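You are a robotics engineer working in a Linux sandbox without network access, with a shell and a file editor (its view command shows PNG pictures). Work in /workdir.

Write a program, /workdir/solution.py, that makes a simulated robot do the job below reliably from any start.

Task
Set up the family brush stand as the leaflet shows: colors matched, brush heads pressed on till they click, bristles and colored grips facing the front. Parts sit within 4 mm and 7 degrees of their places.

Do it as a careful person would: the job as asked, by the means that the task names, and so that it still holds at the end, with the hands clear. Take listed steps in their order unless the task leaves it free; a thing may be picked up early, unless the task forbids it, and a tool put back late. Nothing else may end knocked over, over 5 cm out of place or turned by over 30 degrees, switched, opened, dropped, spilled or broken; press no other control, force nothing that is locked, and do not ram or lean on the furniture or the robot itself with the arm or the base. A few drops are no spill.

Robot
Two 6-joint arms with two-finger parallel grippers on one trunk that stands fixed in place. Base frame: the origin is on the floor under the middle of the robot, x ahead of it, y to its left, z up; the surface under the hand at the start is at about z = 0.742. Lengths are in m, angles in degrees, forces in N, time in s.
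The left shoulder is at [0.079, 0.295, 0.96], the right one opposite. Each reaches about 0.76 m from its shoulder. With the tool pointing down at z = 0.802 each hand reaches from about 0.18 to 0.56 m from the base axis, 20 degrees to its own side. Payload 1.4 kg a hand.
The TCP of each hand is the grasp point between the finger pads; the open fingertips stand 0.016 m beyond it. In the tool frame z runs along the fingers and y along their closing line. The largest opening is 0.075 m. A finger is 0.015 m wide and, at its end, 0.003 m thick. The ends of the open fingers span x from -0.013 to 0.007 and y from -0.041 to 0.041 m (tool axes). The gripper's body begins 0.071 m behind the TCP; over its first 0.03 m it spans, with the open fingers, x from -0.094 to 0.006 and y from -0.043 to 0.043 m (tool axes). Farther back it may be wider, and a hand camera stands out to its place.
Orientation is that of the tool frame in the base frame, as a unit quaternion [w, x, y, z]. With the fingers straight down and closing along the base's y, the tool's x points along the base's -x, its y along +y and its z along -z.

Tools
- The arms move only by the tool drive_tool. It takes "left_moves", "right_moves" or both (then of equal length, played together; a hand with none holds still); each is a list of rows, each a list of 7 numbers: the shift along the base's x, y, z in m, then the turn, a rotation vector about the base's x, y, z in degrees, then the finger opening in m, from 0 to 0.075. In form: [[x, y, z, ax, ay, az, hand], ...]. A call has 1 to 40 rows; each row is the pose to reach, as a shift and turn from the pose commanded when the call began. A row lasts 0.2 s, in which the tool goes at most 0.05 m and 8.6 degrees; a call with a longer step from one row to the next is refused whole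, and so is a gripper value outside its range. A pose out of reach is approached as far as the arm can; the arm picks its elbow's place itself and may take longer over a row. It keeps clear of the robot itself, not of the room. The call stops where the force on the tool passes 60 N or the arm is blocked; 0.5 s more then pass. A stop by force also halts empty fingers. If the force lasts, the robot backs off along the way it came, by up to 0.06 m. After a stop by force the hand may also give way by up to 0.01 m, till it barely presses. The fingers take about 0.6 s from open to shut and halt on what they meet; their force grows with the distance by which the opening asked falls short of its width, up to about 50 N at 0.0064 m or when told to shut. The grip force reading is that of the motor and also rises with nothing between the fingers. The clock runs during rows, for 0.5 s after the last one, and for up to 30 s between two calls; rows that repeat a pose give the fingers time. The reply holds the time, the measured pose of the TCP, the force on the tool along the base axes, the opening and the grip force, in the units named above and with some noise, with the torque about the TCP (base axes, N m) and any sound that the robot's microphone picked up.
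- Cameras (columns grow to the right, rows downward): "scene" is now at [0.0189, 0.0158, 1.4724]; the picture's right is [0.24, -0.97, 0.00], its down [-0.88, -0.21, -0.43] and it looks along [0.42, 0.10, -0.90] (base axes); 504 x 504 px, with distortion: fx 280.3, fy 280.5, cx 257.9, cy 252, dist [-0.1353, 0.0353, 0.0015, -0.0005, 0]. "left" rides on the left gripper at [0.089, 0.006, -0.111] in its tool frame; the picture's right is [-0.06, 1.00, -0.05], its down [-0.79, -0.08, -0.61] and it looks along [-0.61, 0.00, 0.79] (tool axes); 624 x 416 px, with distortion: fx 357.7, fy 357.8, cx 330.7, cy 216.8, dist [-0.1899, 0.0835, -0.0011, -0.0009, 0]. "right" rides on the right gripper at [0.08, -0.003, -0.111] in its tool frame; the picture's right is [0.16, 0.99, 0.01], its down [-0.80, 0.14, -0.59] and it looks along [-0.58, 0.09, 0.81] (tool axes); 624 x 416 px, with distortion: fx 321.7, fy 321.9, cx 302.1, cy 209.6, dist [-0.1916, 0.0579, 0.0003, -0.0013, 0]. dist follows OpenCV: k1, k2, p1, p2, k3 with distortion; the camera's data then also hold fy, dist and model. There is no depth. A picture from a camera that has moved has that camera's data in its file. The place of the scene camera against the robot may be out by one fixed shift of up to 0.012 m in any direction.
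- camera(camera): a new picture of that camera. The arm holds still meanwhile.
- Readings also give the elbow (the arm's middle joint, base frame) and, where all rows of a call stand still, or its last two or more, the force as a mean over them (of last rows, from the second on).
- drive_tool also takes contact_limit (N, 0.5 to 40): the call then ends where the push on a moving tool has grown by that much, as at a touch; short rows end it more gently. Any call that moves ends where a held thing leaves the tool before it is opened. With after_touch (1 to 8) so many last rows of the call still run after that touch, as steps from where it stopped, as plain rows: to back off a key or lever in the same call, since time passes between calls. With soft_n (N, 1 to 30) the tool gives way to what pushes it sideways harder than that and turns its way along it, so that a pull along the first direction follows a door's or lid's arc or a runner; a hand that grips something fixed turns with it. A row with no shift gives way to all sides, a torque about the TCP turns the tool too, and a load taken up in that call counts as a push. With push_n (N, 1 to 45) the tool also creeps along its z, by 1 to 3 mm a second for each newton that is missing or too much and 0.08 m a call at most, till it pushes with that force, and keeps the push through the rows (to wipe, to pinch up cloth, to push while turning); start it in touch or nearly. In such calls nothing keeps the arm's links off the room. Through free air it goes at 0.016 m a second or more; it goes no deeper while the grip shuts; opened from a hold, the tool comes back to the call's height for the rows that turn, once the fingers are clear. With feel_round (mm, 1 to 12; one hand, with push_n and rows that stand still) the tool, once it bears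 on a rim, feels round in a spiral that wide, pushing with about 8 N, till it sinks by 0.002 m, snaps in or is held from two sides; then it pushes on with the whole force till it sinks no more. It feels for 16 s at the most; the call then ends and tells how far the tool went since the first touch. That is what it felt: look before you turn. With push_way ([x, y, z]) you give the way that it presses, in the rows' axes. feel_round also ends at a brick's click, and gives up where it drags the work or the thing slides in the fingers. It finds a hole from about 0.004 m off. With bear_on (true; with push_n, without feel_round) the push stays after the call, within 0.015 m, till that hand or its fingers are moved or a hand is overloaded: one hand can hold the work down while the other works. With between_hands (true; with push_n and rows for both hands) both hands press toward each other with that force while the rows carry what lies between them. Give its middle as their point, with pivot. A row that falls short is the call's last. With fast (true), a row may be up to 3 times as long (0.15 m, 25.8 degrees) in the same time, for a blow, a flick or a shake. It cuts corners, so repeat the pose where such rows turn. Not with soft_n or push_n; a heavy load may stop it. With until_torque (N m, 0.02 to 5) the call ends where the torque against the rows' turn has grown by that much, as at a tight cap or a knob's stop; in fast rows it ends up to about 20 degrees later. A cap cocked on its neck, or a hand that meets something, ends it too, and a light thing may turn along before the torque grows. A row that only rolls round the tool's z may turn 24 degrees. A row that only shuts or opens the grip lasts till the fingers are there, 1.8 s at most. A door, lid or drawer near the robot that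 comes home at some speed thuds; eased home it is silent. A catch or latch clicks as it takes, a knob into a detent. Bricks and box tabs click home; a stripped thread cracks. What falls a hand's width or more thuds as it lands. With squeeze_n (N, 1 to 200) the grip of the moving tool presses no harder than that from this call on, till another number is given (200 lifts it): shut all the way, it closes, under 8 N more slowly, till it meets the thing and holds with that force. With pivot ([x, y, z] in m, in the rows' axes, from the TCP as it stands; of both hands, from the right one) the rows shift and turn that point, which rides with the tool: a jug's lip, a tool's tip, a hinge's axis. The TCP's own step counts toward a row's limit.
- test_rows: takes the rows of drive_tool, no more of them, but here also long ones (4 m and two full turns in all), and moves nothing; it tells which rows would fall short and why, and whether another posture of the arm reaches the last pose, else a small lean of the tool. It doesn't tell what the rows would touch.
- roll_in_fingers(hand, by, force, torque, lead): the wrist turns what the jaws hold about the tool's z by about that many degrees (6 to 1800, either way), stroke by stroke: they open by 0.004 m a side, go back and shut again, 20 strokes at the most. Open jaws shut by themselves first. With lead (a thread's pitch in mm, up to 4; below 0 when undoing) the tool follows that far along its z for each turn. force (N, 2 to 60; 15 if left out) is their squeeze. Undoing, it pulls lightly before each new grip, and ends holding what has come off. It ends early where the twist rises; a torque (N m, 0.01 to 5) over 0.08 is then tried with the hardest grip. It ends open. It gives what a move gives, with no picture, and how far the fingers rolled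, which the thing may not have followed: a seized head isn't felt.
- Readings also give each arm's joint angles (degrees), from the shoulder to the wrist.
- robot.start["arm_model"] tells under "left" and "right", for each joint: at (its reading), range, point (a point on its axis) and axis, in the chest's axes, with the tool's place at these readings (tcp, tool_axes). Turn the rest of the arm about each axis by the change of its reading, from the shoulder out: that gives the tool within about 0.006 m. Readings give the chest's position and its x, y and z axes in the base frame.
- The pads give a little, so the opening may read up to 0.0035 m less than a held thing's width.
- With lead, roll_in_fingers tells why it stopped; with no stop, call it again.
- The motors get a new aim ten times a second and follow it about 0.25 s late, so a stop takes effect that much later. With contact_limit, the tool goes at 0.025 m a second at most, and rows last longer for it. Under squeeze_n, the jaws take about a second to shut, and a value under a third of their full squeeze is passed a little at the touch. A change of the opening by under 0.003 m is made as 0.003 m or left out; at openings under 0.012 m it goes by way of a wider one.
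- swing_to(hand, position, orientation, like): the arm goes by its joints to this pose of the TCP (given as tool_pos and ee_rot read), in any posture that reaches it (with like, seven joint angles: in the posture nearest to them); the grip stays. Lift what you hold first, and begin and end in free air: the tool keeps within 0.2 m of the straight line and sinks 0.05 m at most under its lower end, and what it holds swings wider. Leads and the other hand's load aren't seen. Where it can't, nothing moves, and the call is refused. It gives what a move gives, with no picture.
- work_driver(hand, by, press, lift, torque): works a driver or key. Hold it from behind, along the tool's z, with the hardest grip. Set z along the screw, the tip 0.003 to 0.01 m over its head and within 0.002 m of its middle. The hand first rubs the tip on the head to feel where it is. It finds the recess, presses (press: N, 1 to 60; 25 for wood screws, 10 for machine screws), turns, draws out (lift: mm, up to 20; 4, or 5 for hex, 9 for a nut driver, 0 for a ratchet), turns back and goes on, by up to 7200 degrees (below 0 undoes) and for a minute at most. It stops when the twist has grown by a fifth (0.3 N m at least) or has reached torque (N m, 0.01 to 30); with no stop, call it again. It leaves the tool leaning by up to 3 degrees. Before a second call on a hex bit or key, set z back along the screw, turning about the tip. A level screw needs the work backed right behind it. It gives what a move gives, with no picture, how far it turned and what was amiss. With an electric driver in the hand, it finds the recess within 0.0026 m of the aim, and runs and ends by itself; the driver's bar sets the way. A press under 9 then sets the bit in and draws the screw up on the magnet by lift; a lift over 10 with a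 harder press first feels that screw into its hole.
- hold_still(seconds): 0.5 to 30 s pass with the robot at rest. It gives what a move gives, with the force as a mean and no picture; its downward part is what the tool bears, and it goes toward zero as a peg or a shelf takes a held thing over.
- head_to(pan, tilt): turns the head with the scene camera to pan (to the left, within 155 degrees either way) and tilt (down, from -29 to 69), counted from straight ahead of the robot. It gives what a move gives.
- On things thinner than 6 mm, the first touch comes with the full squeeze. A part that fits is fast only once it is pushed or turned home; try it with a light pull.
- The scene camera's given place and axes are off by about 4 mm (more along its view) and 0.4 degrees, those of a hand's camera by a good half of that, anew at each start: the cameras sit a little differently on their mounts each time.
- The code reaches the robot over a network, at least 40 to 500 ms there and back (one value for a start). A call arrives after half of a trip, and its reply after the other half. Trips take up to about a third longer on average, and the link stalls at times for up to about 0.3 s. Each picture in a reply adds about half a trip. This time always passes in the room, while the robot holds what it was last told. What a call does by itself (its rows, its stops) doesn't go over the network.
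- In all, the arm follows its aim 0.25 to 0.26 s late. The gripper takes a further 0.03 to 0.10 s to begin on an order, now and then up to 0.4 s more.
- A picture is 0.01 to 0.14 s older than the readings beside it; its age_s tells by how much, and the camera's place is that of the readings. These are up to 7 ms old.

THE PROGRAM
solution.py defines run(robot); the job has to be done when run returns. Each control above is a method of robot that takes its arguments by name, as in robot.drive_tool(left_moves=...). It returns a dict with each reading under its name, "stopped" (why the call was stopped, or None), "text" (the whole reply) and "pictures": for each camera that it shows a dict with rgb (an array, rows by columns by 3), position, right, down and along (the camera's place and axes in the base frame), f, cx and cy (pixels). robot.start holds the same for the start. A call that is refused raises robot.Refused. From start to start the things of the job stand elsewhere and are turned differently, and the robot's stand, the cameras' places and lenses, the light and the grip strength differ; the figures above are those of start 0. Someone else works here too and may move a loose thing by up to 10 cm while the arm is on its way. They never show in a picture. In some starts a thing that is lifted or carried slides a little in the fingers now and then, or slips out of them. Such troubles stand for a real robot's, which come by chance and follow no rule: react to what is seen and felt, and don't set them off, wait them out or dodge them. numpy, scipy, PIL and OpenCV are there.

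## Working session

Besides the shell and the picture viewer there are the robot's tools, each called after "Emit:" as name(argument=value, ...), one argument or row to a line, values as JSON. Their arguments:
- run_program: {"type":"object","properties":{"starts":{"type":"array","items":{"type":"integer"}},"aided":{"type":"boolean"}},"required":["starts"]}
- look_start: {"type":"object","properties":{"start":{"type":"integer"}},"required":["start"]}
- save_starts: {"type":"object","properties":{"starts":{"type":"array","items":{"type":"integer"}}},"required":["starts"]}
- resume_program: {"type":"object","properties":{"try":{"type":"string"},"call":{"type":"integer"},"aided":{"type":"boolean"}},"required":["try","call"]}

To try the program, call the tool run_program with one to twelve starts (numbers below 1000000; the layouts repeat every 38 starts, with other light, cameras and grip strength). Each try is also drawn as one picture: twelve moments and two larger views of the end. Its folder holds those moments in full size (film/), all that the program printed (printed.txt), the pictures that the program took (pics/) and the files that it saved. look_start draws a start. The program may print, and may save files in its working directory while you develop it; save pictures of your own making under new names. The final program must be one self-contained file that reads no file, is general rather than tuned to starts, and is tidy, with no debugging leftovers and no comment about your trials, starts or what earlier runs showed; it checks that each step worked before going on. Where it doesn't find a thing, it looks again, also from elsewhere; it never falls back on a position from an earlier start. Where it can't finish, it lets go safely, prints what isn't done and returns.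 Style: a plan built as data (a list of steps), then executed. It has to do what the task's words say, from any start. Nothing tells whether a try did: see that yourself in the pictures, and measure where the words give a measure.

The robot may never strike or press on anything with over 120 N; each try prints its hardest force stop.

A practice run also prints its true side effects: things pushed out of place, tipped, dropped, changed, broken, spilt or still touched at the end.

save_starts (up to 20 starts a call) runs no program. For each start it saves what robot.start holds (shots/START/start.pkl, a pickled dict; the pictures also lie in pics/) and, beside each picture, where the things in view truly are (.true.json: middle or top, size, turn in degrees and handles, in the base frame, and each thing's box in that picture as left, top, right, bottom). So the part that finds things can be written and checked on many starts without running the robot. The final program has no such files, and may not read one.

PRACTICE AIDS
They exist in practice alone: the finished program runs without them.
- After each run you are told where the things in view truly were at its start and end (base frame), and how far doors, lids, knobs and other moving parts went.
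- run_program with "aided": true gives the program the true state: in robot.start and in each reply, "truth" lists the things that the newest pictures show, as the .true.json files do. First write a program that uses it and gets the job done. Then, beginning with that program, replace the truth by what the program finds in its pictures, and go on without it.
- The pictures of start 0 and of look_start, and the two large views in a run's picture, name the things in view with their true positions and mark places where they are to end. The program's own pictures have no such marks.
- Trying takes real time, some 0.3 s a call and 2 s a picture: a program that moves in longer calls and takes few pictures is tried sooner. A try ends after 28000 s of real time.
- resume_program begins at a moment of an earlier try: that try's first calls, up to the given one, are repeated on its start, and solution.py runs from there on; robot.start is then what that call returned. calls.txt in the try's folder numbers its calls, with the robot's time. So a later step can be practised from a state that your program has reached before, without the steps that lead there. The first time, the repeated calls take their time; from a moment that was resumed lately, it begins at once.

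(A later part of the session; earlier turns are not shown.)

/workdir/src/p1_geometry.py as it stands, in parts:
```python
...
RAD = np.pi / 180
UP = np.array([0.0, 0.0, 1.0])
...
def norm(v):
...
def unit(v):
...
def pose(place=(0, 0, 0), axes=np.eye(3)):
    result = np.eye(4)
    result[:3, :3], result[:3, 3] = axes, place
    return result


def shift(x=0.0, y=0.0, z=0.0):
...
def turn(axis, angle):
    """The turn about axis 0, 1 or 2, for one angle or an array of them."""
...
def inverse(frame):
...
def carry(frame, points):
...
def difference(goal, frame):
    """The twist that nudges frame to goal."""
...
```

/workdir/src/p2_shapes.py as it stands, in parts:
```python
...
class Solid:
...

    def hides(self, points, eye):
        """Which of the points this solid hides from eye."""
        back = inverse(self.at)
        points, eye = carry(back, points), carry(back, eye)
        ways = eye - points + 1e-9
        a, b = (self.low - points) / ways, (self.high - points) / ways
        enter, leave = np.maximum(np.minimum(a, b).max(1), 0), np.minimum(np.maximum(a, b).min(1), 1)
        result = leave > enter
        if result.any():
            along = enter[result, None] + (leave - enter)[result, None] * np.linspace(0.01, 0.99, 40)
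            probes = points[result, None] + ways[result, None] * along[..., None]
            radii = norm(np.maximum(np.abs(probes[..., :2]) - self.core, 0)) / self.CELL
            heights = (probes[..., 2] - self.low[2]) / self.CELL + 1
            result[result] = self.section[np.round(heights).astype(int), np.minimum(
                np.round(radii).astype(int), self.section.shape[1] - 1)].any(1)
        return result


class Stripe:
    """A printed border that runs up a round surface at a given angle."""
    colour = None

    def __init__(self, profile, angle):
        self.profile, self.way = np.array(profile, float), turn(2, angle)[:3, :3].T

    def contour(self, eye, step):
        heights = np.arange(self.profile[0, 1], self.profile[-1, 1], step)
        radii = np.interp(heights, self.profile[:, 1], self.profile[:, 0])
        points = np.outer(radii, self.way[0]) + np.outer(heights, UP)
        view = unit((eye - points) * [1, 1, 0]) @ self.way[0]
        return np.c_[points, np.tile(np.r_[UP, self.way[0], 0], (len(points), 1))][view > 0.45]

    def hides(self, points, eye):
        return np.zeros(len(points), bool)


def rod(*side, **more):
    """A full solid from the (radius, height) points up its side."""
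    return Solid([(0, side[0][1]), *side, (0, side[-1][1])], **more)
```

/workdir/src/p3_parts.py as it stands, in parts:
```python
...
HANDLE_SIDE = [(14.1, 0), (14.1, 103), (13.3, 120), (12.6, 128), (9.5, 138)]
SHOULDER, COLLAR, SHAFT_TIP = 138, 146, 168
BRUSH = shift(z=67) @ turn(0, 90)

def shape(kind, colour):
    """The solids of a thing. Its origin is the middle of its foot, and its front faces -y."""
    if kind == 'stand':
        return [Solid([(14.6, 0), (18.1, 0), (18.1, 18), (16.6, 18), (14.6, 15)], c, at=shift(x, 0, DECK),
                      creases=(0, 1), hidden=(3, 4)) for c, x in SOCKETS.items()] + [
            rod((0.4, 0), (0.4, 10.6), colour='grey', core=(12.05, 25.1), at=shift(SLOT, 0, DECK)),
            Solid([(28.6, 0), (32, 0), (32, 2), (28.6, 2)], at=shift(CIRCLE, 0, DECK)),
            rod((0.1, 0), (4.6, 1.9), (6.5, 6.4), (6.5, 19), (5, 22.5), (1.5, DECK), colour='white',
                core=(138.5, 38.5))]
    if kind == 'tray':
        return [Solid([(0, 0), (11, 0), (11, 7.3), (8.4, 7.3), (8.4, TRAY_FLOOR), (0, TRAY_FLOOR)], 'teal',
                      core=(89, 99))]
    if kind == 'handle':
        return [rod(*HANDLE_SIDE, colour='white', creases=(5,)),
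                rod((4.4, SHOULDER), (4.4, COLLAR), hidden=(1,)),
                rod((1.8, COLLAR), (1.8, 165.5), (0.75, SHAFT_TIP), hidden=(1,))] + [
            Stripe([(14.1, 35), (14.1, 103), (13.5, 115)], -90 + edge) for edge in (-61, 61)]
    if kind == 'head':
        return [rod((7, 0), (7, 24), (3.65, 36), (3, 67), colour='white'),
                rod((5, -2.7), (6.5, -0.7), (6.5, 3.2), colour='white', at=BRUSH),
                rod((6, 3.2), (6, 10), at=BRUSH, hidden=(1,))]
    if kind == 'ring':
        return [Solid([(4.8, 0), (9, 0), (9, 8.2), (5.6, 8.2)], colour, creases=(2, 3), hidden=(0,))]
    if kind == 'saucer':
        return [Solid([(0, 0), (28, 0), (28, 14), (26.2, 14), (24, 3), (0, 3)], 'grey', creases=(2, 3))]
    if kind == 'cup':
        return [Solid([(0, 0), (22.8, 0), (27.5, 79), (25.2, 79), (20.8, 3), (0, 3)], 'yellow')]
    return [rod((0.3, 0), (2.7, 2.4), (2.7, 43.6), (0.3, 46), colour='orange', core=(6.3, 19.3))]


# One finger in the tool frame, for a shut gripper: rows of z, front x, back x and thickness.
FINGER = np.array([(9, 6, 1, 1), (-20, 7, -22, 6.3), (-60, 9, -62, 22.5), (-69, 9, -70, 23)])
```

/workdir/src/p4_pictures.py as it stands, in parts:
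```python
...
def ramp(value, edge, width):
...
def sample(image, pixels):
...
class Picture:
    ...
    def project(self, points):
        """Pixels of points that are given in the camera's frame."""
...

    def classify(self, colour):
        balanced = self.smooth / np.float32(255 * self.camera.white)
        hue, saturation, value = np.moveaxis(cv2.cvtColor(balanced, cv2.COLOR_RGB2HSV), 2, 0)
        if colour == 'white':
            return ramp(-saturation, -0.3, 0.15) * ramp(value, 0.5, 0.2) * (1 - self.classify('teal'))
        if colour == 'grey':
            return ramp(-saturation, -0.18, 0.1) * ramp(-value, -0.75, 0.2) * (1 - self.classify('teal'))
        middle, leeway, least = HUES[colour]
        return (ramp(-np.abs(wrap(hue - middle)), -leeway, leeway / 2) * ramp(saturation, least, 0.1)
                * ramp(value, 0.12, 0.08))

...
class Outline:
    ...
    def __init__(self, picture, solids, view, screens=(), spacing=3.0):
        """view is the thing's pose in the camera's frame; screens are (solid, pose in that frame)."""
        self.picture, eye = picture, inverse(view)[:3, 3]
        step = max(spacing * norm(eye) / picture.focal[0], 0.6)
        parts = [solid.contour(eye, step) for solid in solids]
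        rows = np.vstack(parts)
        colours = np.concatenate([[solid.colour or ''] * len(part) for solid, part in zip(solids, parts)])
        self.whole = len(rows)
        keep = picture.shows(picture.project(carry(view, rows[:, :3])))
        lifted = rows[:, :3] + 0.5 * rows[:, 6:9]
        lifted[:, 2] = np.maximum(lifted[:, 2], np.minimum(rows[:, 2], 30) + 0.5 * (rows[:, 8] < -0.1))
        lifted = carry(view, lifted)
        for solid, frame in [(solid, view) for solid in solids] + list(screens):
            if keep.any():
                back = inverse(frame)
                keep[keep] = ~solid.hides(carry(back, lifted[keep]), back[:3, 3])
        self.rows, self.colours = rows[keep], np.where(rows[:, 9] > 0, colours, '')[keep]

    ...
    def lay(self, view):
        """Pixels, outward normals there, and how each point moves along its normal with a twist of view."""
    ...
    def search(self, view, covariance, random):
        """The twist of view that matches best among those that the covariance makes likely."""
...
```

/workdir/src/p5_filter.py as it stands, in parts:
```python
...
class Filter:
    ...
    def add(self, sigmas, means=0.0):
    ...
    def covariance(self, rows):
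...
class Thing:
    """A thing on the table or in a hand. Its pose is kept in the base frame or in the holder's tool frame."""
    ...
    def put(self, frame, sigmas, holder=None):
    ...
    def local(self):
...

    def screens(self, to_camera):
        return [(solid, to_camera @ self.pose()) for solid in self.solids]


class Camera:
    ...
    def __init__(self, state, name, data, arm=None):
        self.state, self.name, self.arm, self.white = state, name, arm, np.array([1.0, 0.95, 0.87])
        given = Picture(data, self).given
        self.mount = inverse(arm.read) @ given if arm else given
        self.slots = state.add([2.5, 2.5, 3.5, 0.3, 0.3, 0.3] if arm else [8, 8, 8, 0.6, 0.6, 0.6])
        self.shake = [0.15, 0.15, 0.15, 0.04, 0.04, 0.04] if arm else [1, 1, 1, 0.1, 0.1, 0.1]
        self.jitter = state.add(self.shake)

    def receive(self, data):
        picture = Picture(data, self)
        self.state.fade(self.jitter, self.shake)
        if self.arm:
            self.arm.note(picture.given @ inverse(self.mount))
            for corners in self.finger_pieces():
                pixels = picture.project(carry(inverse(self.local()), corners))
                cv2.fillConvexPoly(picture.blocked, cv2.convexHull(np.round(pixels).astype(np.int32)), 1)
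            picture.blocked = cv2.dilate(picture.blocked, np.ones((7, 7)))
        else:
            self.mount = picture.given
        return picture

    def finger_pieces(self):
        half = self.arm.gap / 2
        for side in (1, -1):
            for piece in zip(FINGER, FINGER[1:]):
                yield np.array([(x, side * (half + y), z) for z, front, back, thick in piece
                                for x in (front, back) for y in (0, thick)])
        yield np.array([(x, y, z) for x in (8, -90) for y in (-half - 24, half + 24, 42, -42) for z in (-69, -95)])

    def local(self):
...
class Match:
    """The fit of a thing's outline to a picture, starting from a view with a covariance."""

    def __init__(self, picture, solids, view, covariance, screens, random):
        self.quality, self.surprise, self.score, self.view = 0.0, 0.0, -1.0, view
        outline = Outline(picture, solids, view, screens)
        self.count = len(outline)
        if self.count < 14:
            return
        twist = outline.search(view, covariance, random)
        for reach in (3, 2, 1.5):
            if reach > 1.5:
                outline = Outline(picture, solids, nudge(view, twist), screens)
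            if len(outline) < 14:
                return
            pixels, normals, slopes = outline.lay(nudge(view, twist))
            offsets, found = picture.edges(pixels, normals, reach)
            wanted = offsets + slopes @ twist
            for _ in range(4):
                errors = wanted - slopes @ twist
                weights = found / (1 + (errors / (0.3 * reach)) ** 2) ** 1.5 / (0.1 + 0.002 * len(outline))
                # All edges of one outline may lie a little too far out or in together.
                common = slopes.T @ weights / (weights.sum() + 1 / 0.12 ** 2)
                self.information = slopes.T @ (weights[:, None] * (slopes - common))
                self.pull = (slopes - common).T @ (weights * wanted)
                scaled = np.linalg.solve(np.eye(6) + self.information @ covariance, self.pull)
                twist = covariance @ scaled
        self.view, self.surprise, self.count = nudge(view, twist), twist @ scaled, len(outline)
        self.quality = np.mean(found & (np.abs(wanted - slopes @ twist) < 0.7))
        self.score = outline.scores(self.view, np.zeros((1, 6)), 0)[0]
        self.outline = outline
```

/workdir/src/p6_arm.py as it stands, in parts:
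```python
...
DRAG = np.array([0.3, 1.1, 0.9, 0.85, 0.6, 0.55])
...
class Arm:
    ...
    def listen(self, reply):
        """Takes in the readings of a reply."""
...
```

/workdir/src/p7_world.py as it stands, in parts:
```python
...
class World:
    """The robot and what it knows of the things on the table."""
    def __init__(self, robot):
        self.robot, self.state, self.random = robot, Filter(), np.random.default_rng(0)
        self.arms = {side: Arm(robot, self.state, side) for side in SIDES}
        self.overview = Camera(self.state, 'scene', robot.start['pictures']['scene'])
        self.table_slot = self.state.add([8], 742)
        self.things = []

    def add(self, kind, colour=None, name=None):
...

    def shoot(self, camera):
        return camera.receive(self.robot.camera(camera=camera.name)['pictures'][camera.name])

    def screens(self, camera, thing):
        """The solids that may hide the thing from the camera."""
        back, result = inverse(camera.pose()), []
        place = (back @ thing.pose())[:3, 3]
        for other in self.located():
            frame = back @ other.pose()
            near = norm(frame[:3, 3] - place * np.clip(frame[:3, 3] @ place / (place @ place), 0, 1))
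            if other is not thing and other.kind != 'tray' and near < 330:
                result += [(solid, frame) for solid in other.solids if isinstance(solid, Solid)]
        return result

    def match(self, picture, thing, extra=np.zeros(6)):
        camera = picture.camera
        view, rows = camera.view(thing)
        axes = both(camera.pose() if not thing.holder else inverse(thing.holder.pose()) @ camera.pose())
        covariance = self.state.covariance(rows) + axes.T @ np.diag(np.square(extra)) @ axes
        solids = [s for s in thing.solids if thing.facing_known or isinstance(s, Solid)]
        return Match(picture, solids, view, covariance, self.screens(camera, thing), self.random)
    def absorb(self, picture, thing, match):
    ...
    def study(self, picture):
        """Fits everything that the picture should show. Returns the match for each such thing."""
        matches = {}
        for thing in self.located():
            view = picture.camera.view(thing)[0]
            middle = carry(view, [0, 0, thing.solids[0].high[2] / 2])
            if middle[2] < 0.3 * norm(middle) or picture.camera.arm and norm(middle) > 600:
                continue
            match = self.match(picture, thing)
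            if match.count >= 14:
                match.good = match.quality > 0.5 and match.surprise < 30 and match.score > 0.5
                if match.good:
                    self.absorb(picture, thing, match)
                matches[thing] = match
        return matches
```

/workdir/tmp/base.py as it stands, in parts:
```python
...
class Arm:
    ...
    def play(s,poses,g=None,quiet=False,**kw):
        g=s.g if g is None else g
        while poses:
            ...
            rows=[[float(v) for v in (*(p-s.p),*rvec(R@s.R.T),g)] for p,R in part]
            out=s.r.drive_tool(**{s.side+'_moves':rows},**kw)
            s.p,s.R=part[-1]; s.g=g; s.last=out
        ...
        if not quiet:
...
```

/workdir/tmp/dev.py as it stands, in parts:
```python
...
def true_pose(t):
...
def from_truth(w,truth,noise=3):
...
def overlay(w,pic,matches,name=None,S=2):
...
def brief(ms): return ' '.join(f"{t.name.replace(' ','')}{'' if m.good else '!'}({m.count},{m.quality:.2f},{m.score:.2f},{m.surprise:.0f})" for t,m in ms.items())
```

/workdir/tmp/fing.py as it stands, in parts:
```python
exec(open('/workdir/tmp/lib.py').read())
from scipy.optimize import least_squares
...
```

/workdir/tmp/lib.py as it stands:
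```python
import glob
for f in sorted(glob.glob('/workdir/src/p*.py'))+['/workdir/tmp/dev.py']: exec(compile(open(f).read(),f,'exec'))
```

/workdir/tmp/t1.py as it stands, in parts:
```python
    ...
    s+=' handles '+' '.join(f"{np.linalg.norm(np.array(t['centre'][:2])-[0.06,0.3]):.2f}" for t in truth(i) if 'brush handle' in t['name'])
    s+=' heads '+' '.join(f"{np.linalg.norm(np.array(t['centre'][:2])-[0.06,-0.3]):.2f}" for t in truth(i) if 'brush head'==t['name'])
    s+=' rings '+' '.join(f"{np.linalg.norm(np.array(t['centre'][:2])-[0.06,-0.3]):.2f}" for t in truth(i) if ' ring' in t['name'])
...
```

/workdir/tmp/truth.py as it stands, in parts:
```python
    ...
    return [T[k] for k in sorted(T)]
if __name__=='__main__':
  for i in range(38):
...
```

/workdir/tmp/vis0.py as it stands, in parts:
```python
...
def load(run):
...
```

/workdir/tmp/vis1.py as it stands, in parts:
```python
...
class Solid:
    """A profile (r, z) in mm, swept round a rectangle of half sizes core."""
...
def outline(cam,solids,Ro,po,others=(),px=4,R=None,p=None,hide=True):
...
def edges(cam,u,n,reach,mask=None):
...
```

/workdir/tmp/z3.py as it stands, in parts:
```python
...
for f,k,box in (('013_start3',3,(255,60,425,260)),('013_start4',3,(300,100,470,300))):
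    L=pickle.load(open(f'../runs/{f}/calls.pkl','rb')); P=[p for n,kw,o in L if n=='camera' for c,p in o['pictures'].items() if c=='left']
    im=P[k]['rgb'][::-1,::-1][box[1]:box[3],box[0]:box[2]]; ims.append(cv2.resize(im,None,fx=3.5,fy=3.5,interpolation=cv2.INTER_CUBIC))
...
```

View /workdir/tmp/a.png

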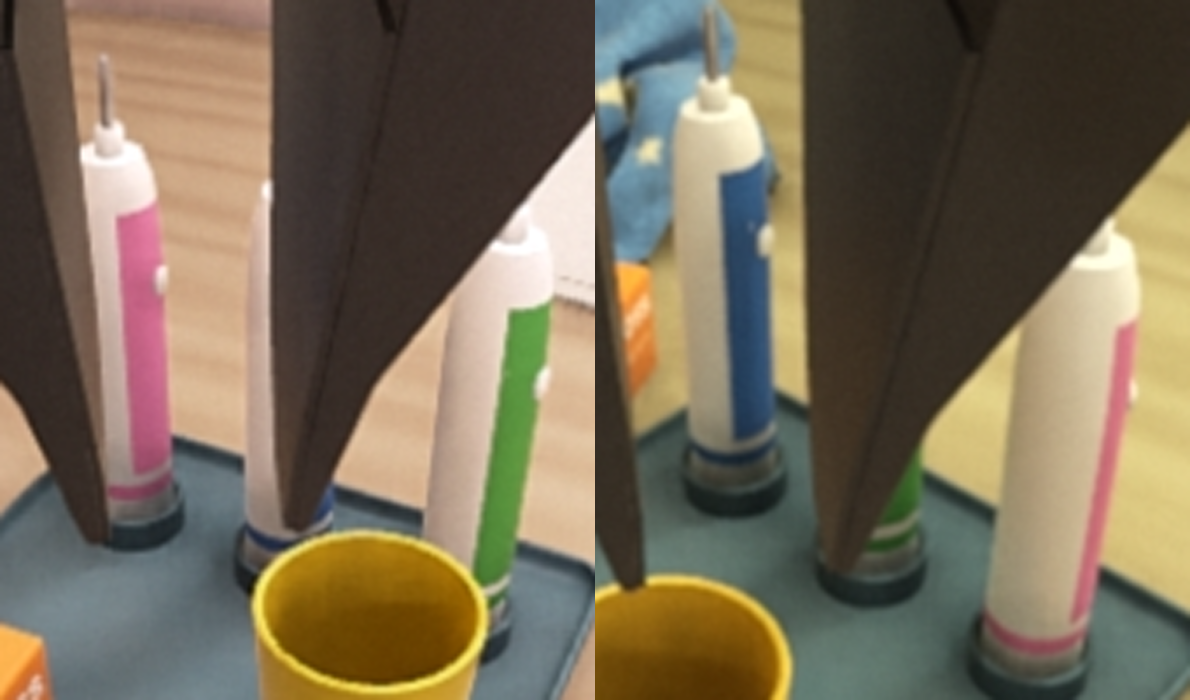

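```bash
cd /workdir; python3 - <<'E'
import re
def sub(f,a,b):
    s=open(f).read(); assert s.count(a)==1,(f,a,s.count(a)); open(f,'w').write(s.replace(a,b))
def between(f,a,b,new):
    s=open(f).read(); i=s.index(a); j=s.index(b,i) if b else len(s); open(f,'w').write(s[:i]+new+s[j:])
open('tmp/ed.py','w').write('''import glob
def F(k): return glob.glob(f'/workdir/src/p{k}_*.py')[0] if not str(k).endswith('.py') else '/workdir/'+k
def sub(k,a,b):
    f=F(k); s=open(f).read(); assert s.count(a)==1,(f,a,s.count(a)); open(f,'w').write(s.replace(a,b))
def between(k,a,b,new):
    f=F(k); s=open(f).read(); assert s.count(a)==1,(f,a,s.count(a)); i=s.index(a); j=s.index(b,i+1) if b else len(s); open(f,'w').write(s[:i]+new+s[j:])
''')
E
cd tmp; python3 - <<'E'
from ed import *
between(2,'class Stripe:','def rod(','''class Border:
    """A line on a thing, with its colour on the inner side. It shows where the surface faces the eye."""

    def __init__(self, points, outward, colour, faces=None):
        points = np.array(points, float)
        self.lengths = np.r_[0, np.cumsum(norm(np.diff(points, axis=0)))]
        self.rows = np.c_[points, unit(np.gradient(points, self.lengths, axis=0)), outward + 0 * points,
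                          np.ones(len(points)), (outward if faces is None else faces) + 0 * points]
        self.colour, self.least = colour, -1 if faces is None else 0.45

    def contour(self, eye, step):
        count = int(self.lengths[-1] / step) + 1
        along = (np.arange(count) + 0.5) / count * self.lengths[-1]
        rows = np.array([np.interp(along, self.lengths, column) for column in self.rows.T]).T
        return rows[(unit((eye - rows[:, :3]) * [1, 1, 0.5]) * rows[:, 10:]).sum(1) > self.least, :10]


def on_round(angles, radii, heights):
    """Points on a round thing, at angles that are counted from its front."""
    angles, radii, heights = np.broadcast_arrays(np.multiply(angles, RAD), radii, heights)
    return np.stack([radii * np.sin(angles), -radii * np.cos(angles), heights], -1)


''')
sub(2,'''    def hides(self, points, eye):
        """Which''','''    def distance(self, points):
        """How far the points are from the solid's envelope; below zero inside."""
        points = carry(inverse(self.at), points)
        beyond = np.abs(points[..., :2]) - self.core
        aside = norm(np.maximum(beyond, 0)) + np.minimum(beyond.max(-1), 0) - self.profile[:, 0].max()
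        above = np.maximum(points[..., 2] - self.high[2], self.low[2] - points[..., 2])
        return np.hypot(np.maximum(aside, 0), np.maximum(above, 0)) + np.minimum(np.maximum(aside, above), 0)

    def hides(self, points, eye):
        """Which''')
between(3,"    if kind == 'handle':","    if kind == 'head':",'''    if kind == 'leaflet':
        return [rod((0.5, -3), (0.5, 0), colour='white', core=(209.5, 148), at=turn(0, 63) @ shift(y=148.5))]
    if kind == 'handle':
        arc = np.linspace(-GRIP_ANGLE, GRIP_ANGLE, 15)
        return [rod(*HANDLE_SIDE, colour='white+' + colour, creases=(5,)),
                rod((4.4, SHOULDER), (4.4, COLLAR), hidden=(1,)),
                rod((1.8, COLLAR), (1.8, 165.5), (0.75, SHAFT_TIP), hidden=(1,)),
                Border(on_round(arc, 13.4, 118), UP, colour, on_round(arc, 1, 0))] + [
            Border(on_round(side * GRIP_ANGLE, [14.1, 14.1, 13.5], [32, 103, 116]),
                   on_round(side * (GRIP_ANGLE + 90), 1, 0), colour, on_round(side * GRIP_ANGLE, 1, 0))
            for side in (-1, 1)]
''')
sub(3,"SHOULDER, COLLAR, SHAFT_TIP = 138, 146, 168","SHOULDER, COLLAR, SHAFT_TIP = 138, 146, 168\nGRIP_ANGLE = 61")
between(3,"# One finger in",None,'''# One finger in the tool frame, for a shut gripper: rows of z, back x and thickness. Its front is flat.
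FINGER = np.array([(15, -4.2, 2.8), (-11.6, -28.3, 7.6), (-49, -62, 22), (-69, -70, 23)])
FINGER_FRONT = 6.9


def finger_edges(gap):
    """The edges of both fingers that the hand's camera sees against the background."""
    outer = [(FINGER_FRONT, 2.83, 15), (FINGER_FRONT, 7.62, -11.6), (7.6, 17.4, -37.6)]
    inner = [(-4.2, -0.3, 15), (-28.3, 0.6, -11.6)]
    tip = [(FINGER_FRONT, 0.5, 15), (FINGER_FRONT, 2.2, 15)]
    return [Border((np.array(points) + [0, gap / 2, 0]) * [1, side, 1], np.multiply(outward, [1, side, 1]), 'dark')
            for points, outward in ((outer, (0, 1, 0)), (inner, (0, -1, 0)), (tip, UP)) for side in (1, -1)]
''')
sub(4,'''        lifted = rows[:, :3] + 0.5 * rows[:, 6:9]
''','''        lifted = rows[:, :3] + 0.5 * rows[:, 6:9] + unit(eye - rows[:, :3])
''')
sub(4,"[(solid, view) for solid in solids] + list(screens):","[(solid, view) for solid in solids if isinstance(solid, Solid)] + list(screens):")
sub(4,'''    def classify(self, colour):
''','''    def classify(self, colour):
        if '+' in colour:
            return np.maximum(*map(self.paint, colour.split('+')))
''')
sub(4,"        if colour == 'white':","        if colour == 'dark':\n            return ramp(-value, -0.45, 0.2)\n        if colour == 'white':")
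between(5,"                yield np.array([(x, side * (half + y), z)","        yield np.array([(x, y, z)",'''                yield np.array([(x, side * (half + y), z) for z, back, thick in piece
                                for x in (FINGER_FRONT, back) for y in (0, thick)])
''')
sub(5,"    def __init__(self, picture, solids, view, covariance, screens, random):\n        self.quality,","    def __init__(self, picture, solids, view, covariance, screens, random):\n        self.start = view\n        self.quality,")
between(5,"                self.information = slopes.T","                scaled = ",'''                information = slopes.T @ (weights[:, None] * (slopes - common))
                softening = np.linalg.inv(np.eye(6) + information * floor ** 2)
                self.information = softening @ information
                self.pull = softening @ (slopes - common).T @ (weights * wanted)
''')
sub(5,"        twist = outline.search(view, covariance, random)\n","        floor = picture.camera.floor * np.r_[[norm(view[:3, 3])] * 3, 1, 1, 1]\n        twist = outline.search(view, covariance + np.diag(floor ** 2), random)\n")
sub(5,"                twist = covariance @ scaled\n","                twist = covariance @ scaled + floor ** 2 * scaled\n")
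sub(5,"        self.slots = state.add([2.5, 2.5, 3.5, 0.3, 0.3, 0.3] if","        self.floor = np.array([5e-4, 5e-4, 2e-3, 0.1, 0.1, 0.1]) * (1 if arm else 3)\n        self.slots = state.add([1.8, 1.8, 2.4, 0.2, 0.2, 0.2] if")
between(5,"            for corners in self.finger_pieces():","        else:\n            self.mount","")
sub(5,"    def finger_pieces(self):",'''    def block_fingers(self, picture):
        for corners in self.finger_pieces():
            pixels = picture.project(carry(inverse(self.local()), corners))
            cv2.fillConvexPoly(picture.blocked, cv2.convexHull(np.round(pixels).astype(np.int32)), 1)
        picture.blocked, picture.maps = cv2.dilate(picture.blocked, np.ones((5, 5))), {}

    def finger_pieces(self):''')
between(7,"    def shoot(self, camera):","    def screens(",'''    def shoot(self, camera):
        return self.develop(camera, self.robot.camera(camera=camera.name)['pictures'][camera.name])

    def develop(self, camera, data):
        """Prepares a picture. The first ones of the empty fingers tell how the camera sits on its hand."""
        picture, arm = camera.receive(data), camera.arm
        if arm and not arm.held and arm.gap > 18 and camera.finger_views < 4:
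            fingers = self.fingers
            fingers.solids, fingers.holder = finger_edges(arm.gap), arm
            view, rows = camera.view(fingers)
            match = Match(picture, fingers.solids, view, self.state.covariance(rows), [], self.random)
            if match.quality > 0.6:
                self.absorb(picture, fingers, match)
                camera.finger_views += 1
            picture.fm = match
        if arm:
            camera.block_fingers(picture)
        return picture

''')
sub(7,"        self.things = []\n","        self.things, self.fingers = [], Thing(self.state, 'fingers')\n        self.fingers.put(np.eye(4), np.zeros(6))\n")
sub(5,"        self.jitter = state.add(self.shake)\n","        self.jitter, self.finger_views = state.add(self.shake), 0\n")
sub(7,"        return result\n",'''        if thing.kind == 'handle' and not thing.holder:
            result.append((HOLDER, back @ thing.pose()))
        return result
''')
sub(3,"BRUSH = ","HOLDER = Solid([(13, -2), (17.6, -2), (17.6, 13), (13, 13)])\nBRUSH = ")
sub(7,"            if middle[2] < 0.3 * norm(middle) or picture.camera.arm and norm(middle) > 600:","            if middle[2] < 0.3 * norm(middle) or picture.camera.arm and (norm(middle) > 520 or thing.kind == 'tray'):")
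E
cat > replay.py <<'E'
exec(open('/workdir/tmp/lib.py').read())
class Fake:
    def __init__(s,L): s.start=L[0][2]
def replay(f,init=True):
    L=pickle.load(open(f,'rb')); w=World(Fake(L)); T={}
    for _,_,o in L:
        for t in o.get('truth',[]):
            if 'size' in t: T.setdefault((t['name'],)+(tuple(np.round(np.array(t['centre'][:2])*100)) if t['name']=='brush head' else ()),t)
    w.truth=list(T.values())
    if init: from_truth(w,w.truth)
    for n,(name,kw,o) in enumerate(L):
        if name=='drive_tool':
            a=w.arms['left' if 'left_moves' in kw else 'right']; q=a.q; a.listen(o)
            if norm(a.q-q)>2: a.command=a.q+DRAG*np.sign(a.q-q)
        if name=='camera':
            c=kw['camera']; cam=w.overview if c=='scene' else w.arms[c].camera
            yield n,w,w.develop(cam,o['pictures'][c])
if __name__=='__main__':
    for f in sys.argv[1:]:
        for n,w,p in replay(f'/workdir/runs/{f}/calls.pkl'):
            ms=w.study(p); overlay(w,p,ms,f'/workdir/runs/{f}/r{n:03d}')
            if len(sys.argv)==2: print(n,p.camera.name,f'F{p.fm.quality:.2f},{p.fm.surprise:.0f}' if hasattr(p,'fm') else '',brief(ms))
        for t in w.things: print(t.name,difference(t.pose(),true_pose(t.true)),end='; ')
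        print([w.state.x[a.camera.slots] for a in w.arms.values()])
E
time python3 replay.py 012_start1 | cut -c1-400 | sed -n '1,9p;12,16p;20,$p'
```

```text
4 scene  stand(219,0.83,0.82,0) tray(121,0.79,1.18,1) tray(138,0.76,1.21,2) pinkhandle(68,0.69,0.98,0) bluehandle(65,0.80,0.89,0) greenhandle(67,0.81,0.85,0) cup(43,0.60,0.78,1) saucer(51,0.76,0.62,0) floss(22,0.77,0.65,0) head(35,0.80,0.54,0) head!(36,0.97,0.49,0) head!(35,0.63,0.16,0) pinkring(32,0.69,0.60,0) bluering(32,0.72,1.09,0) greenring(32,0.66,0.67,0)
7 left F0.99,3 stand(539,0.77,1.07,5) bluehandle(24,0.88,0.91,3) greenhandle(158,0.90,1.01,3) cup(41,0.78,1.06,2) saucer!(104,0.46,1.15,0) head(58,0.81,1.06,0) bluering(37,0.68,1.30,1)
10 left F0.94,1 stand(560,0.59,0.82,1) pinkhandle(15,0.73,0.84,1) bluehandle(104,0.79,0.68,3) greenhandle(142,0.72,0.81,2) cup(29,0.86,0.78,2) head(62,0.82,0.97,1) head(37,0.92,1.15,1) pinkring(39,0.79,1.03,1) bluering(43,0.91,1.61,0)
13 left F0.93,1 stand(557,0.65,0.78,2) greenhandle!(80,0.61,0.39,2) bluering(36,0.72,1.19,1)
16 left  stand(461,0.73,1.02,2) pinkhandle(80,0.65,0.90,1) bluehandle(103,0.74,0.80,2) greenhandle(29,0.90,0.81,2) cup(128,0.54,1.00,4) floss(64,0.78,0.86,1)
19 left  stand(360,0.67,0.95,1) pinkhandle(16,0.94,0.97,1) bluehandle(48,0.71,0.71,1) greenhandle(147,0.77,0.87,1) cup(127,0.68,0.99,5) floss(40,0.78,0.81,2)
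22 left F0.93,0 pinkhandle(106,0.68,1.01,1) bluehandle(76,0.59,0.77,2) greenhandle(133,0.62,0.78,1) cup(124,0.64,0.94,7) floss(72,0.71,0.79,4)
25 left  stand(608,0.79,0.95,3) greenhandle(83,0.94,1.11,1) saucer!(112,0.47,1.05,2) head(58,0.81,1.06,2) head(64,0.77,1.03,1) pinkring(35,0.83,1.03,0) bluering(38,0.84,1.45,0)
41 left  stand(587,0.73,0.85,1) bluehandle(15,0.80,1.01,1) greenhandle(115,0.82,0.97,1) saucer!(94,0.47,1.19,1) head(58,0.81,1.03,2) head(64,0.81,0.99,1) pinkring(35,0.69,1.04,0) bluering(38,0.74,1.42,0)
84 right F0.90,1 stand(475,0.90,1.32,1) cup(83,0.72,0.94,0)
87 right F0.93,1 stand(400,0.88,1.33,4)
90 right F0.98,0 saucer(131,0.68,1.00,1) head(58,0.83,0.94,1) head(27,0.70,0.81,1) head(58,0.90,1.04,0) pinkring(38,0.84,1.63,3) bluering(25,0.96,1.55,0) greenring(39,0.92,1.18,0)
93 right  saucer(128,0.52,1.16,0) head(57,0.82,0.90,2) head(63,0.81,1.06,3) pinkring(39,0.90,1.60,0) greenring(43,0.95,1.05,1)
96 right  stand(339,0.77,1.12,3) saucer(135,0.79,1.14,1) head(55,0.91,1.12,1) head(52,0.90,1.17,2) pinkring(38,0.87,1.65,2) bluering(38,0.92,1.60,1) greenring(37,0.89,1.05,0)
stand [-0.42 -0.16 -0.38 -0.02 -0.01  0.09]; pink handle [-0.27  1.43 -0.41 -0.02  0.05 -0.22]; pink ring [-0.28 -0.89 -0.46 -0.08 -0.1   0.01]; blue handle [ 0.    0.24 -0.4   0.02  0.15  0.38]; blue ring [-0.43 -0.38 -0.49 -0.1  -0.05  0.  ]; green handle [-0.1   0.08 -0.36 -0.02  0.35 -1.41]; green ring [-0.77 -0.45 -0.41 -0.01 -0.02 -0.  ]; floss [-0.48  0.24 -0.36 -0.03  0.15 -0.13]; saucer [
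real	0m4.771s
user	0m4.591s
sys	0m0.385s
```

```bash
cd /workdir/tmp; cat > resid.py <<'E'
from replay import *
import collections
R=collections.defaultdict(list); C=collections.defaultdict(list)
for f in sys.argv[1:]:
    for n,w,p in replay(f+'/calls.pkl'):
        ms=w.study(p)
        for t,m in ms.items():
            if not hasattr(m,'outline') or m.score<0.6: continue
            o=m.outline; px,nn,sl=o.lay(m.view); off,ok=p.edges(px,nn,2); eye=inverse(m.view)[:3,3]; d=norm(eye)
            for col in set(o.colours)-{''}:
                k=o.colours==col
                if k.sum()>8 and (p.camera.arm or t.kind in('tray','cup','stand')): C[t.kind,col].append(np.median(sample(p.smooth,px[k]-nn[k]*(2.5 if t.kind!='tray' else 6)),0))
            if d>380 or not p.camera.arm: continue
            for r,e,k in zip(o.rows,off,ok):
                q=r[:3].copy(); tag=''
                if t.kind=='stand':
                    c=min([-112,-60,-8,40,104],key=lambda x:abs(x-q[0])-(12 if x==104 else 0)); tag={40:'slot',104:'circ'}.get(c,'sock'); q[0]-=c
                    if abs(q[1])>36 or abs(r[0])>138: tag='body'
                side=r[6:8]@unit(eye[:2]-r[:2])/max(norm(r[6:8]),1e-6); side='flank' if abs(r[5])>.5 else 'near' if side>.4 else 'far' if side<-.4 else 'side'
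                rad=round(float(norm(q[:2])),1) if side!='flank' and tag not in('slot','body') and t.kind!='floss' else 0
                z=round(float(q[2]),1) if side!='flank' else int(q[2]//25*25)
                if t.kind=='head' and q[2]>60: tag,rad,z,side='brush',0,round(float(q[1])/4)*4,''
                R[t.kind,tag,z,rad,side].append((e*d/p.focal[0],k))
    print(f,' '.join(f"{t.name.replace(' ','')}:{norm(difference(t.pose(),true_pose(t.true))[:2]):.1f}" for t in w.things))
for k in sorted(R):
    a=np.array(R[k]); e=a[a[:,1]>0,0]
    if len(a)>70 and len(e)>5 and (abs(np.median(e))>.2 or a[:,1].mean()<.8 or np.ptp(np.percentile(e,[25,75]))>.8): print(k,len(a),f'found {a[:,1].mean():.2f}',np.percentile(e,[25,50,75]))
for k in sorted(C):
    h=cv2.cvtColor(np.array(C[k],np.float32)[None]/255,cv2.COLOR_RGB2HSV)[0]; h[:,0]=np.where(h[:,0]>290,h[:,0]-360,h[:,0]); print(k[0],k[1],len(h),*np.percentile(h,[3,50,97],axis=0).T)
E
python3 resid.py ../runs/012_start1 ../runs/013*
```

```text
../runs/012_start1 stand:0.4 pinkhandle:1.5 pinkring:0.9 bluehandle:0.2 bluering:0.6 greenhandle:0.1 greenring:0.9 floss:0.5 saucer:0.4 cup:1.5 head:0.6 head:0.8 head:0.7 tray:1.0 tray:0.8
../runs/013_start2 stand:0.1 pinkhandle:0.7 pinkring:1.1 bluehandle:1.7 bluering:1.6 greenhandle:1.5 greenring:1.6 floss:2.1 saucer:1.4 cup:1.0 head:1.1 head:1.4 head:1.6 tray:0.9 tray:1.0
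../runs/013_start3 stand:0.6 pinkhandle:1.7 pinkring:1.5 bluehandle:1.6 bluering:1.0 greenhandle:0.8 greenring:1.8 floss:1.7 saucer:1.0 cup:1.5 head:0.1 head:1.5 head:1.9 tray:0.5 tray:0.8
../runs/013_start4 stand:0.9 pinkhandle:0.2 pinkring:0.9 bluehandle:1.0 bluering:1.5 greenhandle:1.1 greenring:0.5 floss:1.8 saucer:1.3 cup:1.3 head:0.6 head:1.2 head:0.8 tray:0.9 tray:0.8
../runs/013_start7 stand:0.2 pinkhandle:1.6 pinkring:1.1 bluehandle:1.7 bluering:1.1 greenhandle:1.3 greenring:1.7 floss:2.0 saucer:1.4 cup:2.1 head:0.8 head:1.7 head:1.5 tray:0.9 tray:0.7
('cup', '', 0, 0, 'flank') 252 found 0.99 [-0.4  -0.21 -0.02]
('cup', '', 0.0, 22.8, 'near') 212 found 0.97 [-1.51 -0.65 -0.01]
('cup', '', 79.0, 25.2, 'side') 93 found 1.00 [-0.03  0.44  0.87]
('cup', '', 79.0, 27.5, 'far') 370 found 1.00 [-0.54 -0.02  0.46]
('cup', '', 79.0, 27.5, 'side') 148 found 0.99 [0.19 0.47 0.85]
('floss', '', 2.4, 0, 'near') 84 found 1.00 [0.23 0.37 0.66]
('floss', '', 43.6, 0, 'far') 83 found 1.00 [0.11 0.2  0.31]
('ring', '', 0, 0, 'flank') 100 found 1.00 [-0.81 -0.15  0.08]
('saucer', '', 0, 0, 'flank') 168 found 0.98 [-0.72 -0.17  0.13]
('saucer', '', 0.0, 28.0, 'side') 133 found 0.88 [-1.48 -0.46  0.18]
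('saucer', '', 14.0, 26.2, 'far') 323 found 1.00 [-1.23 -0.05  0.28]
('saucer', '', 14.0, 26.2, 'side') 256 found 1.00 [0.06 0.21 0.52]
('saucer', '', 14.0, 28.0, 'far') 435 found 1.00 [0.01 0.3  0.57]
('saucer', '', 14.0, 28.0, 'side') 274 found 1.00 [0.09 0.25 0.45]
('stand', 'body', 0, 0, 'flank') 100 found 0.94 [-0.88 -0.02  0.51]
('stand', 'circ', 24.0, 32.0, 'near') 168 found 0.99 [-0.42 -0.23  0.01]
('stand', 'circ', 26.0, 28.6, 'far') 161 found 0.98 [-1.13 -0.89  0.09]
('stand', 'circ', 26.0, 32.0, 'far') 252 found 1.00 [-0.65  0.1   1.09]
('stand', 'circ', 26.0, 32.0, 'side') 87 found 0.92 [-1.24 -0.97  0.16]
('stand', 'slot', 34.6, 0, 'far') 284 found 0.98 [-1.   -0.48  0.12]
('stand', 'sock', 24.0, 14.6, 'near') 297 found 0.99 [0.07 0.28 0.44]
('stand', 'sock', 24.0, 18.1, 'near') 343 found 0.99 [0.22 0.41 0.54]
('stand', 'sock', 42.0, 18.1, 'far') 436 found 0.99 [-0.88 -0.39  0.25]
('stand', 'sock', 42.0, 18.1, 'side') 147 found 0.93 [-0.66 -0.24  0.24]
cup yellow 33 [35.99 41.98 53.58] [0.54 0.69 0.79] [0.45 0.66 0.82]
floss orange 17 [19.72 26.98 38.9 ] [0.58 0.73 0.87] [0.57 0.71 0.92]
handle blue 18 [131.11 223.16 228.44] [0.3  0.51 0.59] [0.35 0.42 0.5 ]
handle green 21 [ 78.7   98.06 102.35] [0.46 0.56 0.62] [0.33 0.42 0.55]
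handle pink 13 [-17.69  -8.01   9.05] [0.36 0.47 0.57] [0.61 0.76 0.82]
handle white+blue 30 [ -3.45  28.16 232.05] [0.07 0.23 0.46] [0.37 0.67 0.84]
handle white+green 39 [24.26 36.62 95.15] [0.08 0.23 0.52] [0.46 0.71 0.85]
handle white+pink 27 [-16.61  16.85  47.41] [0.11 0.34 0.48] [0.56 0.74 0.95]
head white 67 [14.83 33.4  48.3 ] [0.05 0.17 0.32] [0.53 0.75 0.98]
ring blue 30 [206.36 217.26 221.85] [0.48 0.57 0.71] [0.38 0.57 0.79]
ring green 17 [100.   106.42 119.15] [0.43 0.52 0.6 ] [0.37 0.64 0.83]
ring pink 22 [-27.84  -9.67  -7.12] [0.28 0.36 0.44] [0.67 0.9  0.98]
saucer grey 24 [ 11.71  44.93 236.38] [0.03 0.08 0.2 ] [0.35 0.42 0.54]
stand blue 56 [208.8  218.83 233.47] [0.24 0.47 0.55] [0.42 0.61 0.77]
stand green 55 [ 87.07 102.24 112.06] [0.33 0.48 0.56] [0.43 0.58 0.74]
stand grey 56 [-32.19  29.12  92.86] [0.01 0.11 0.26] [0.42 0.54 0.78]
stand pink 55 [-24.02 -10.89   4.35] [0.26 0.4  0.49] [0.66 0.84 0.98]
stand white 57 [-21.68  32.36  96.61] [0.01 0.14 0.33] [0.65 0.93 1.  ]
tray teal 10 [145.93 165.57 201.91] [0.15 0.21 0.24] [0.47 0.52 0.59]
```

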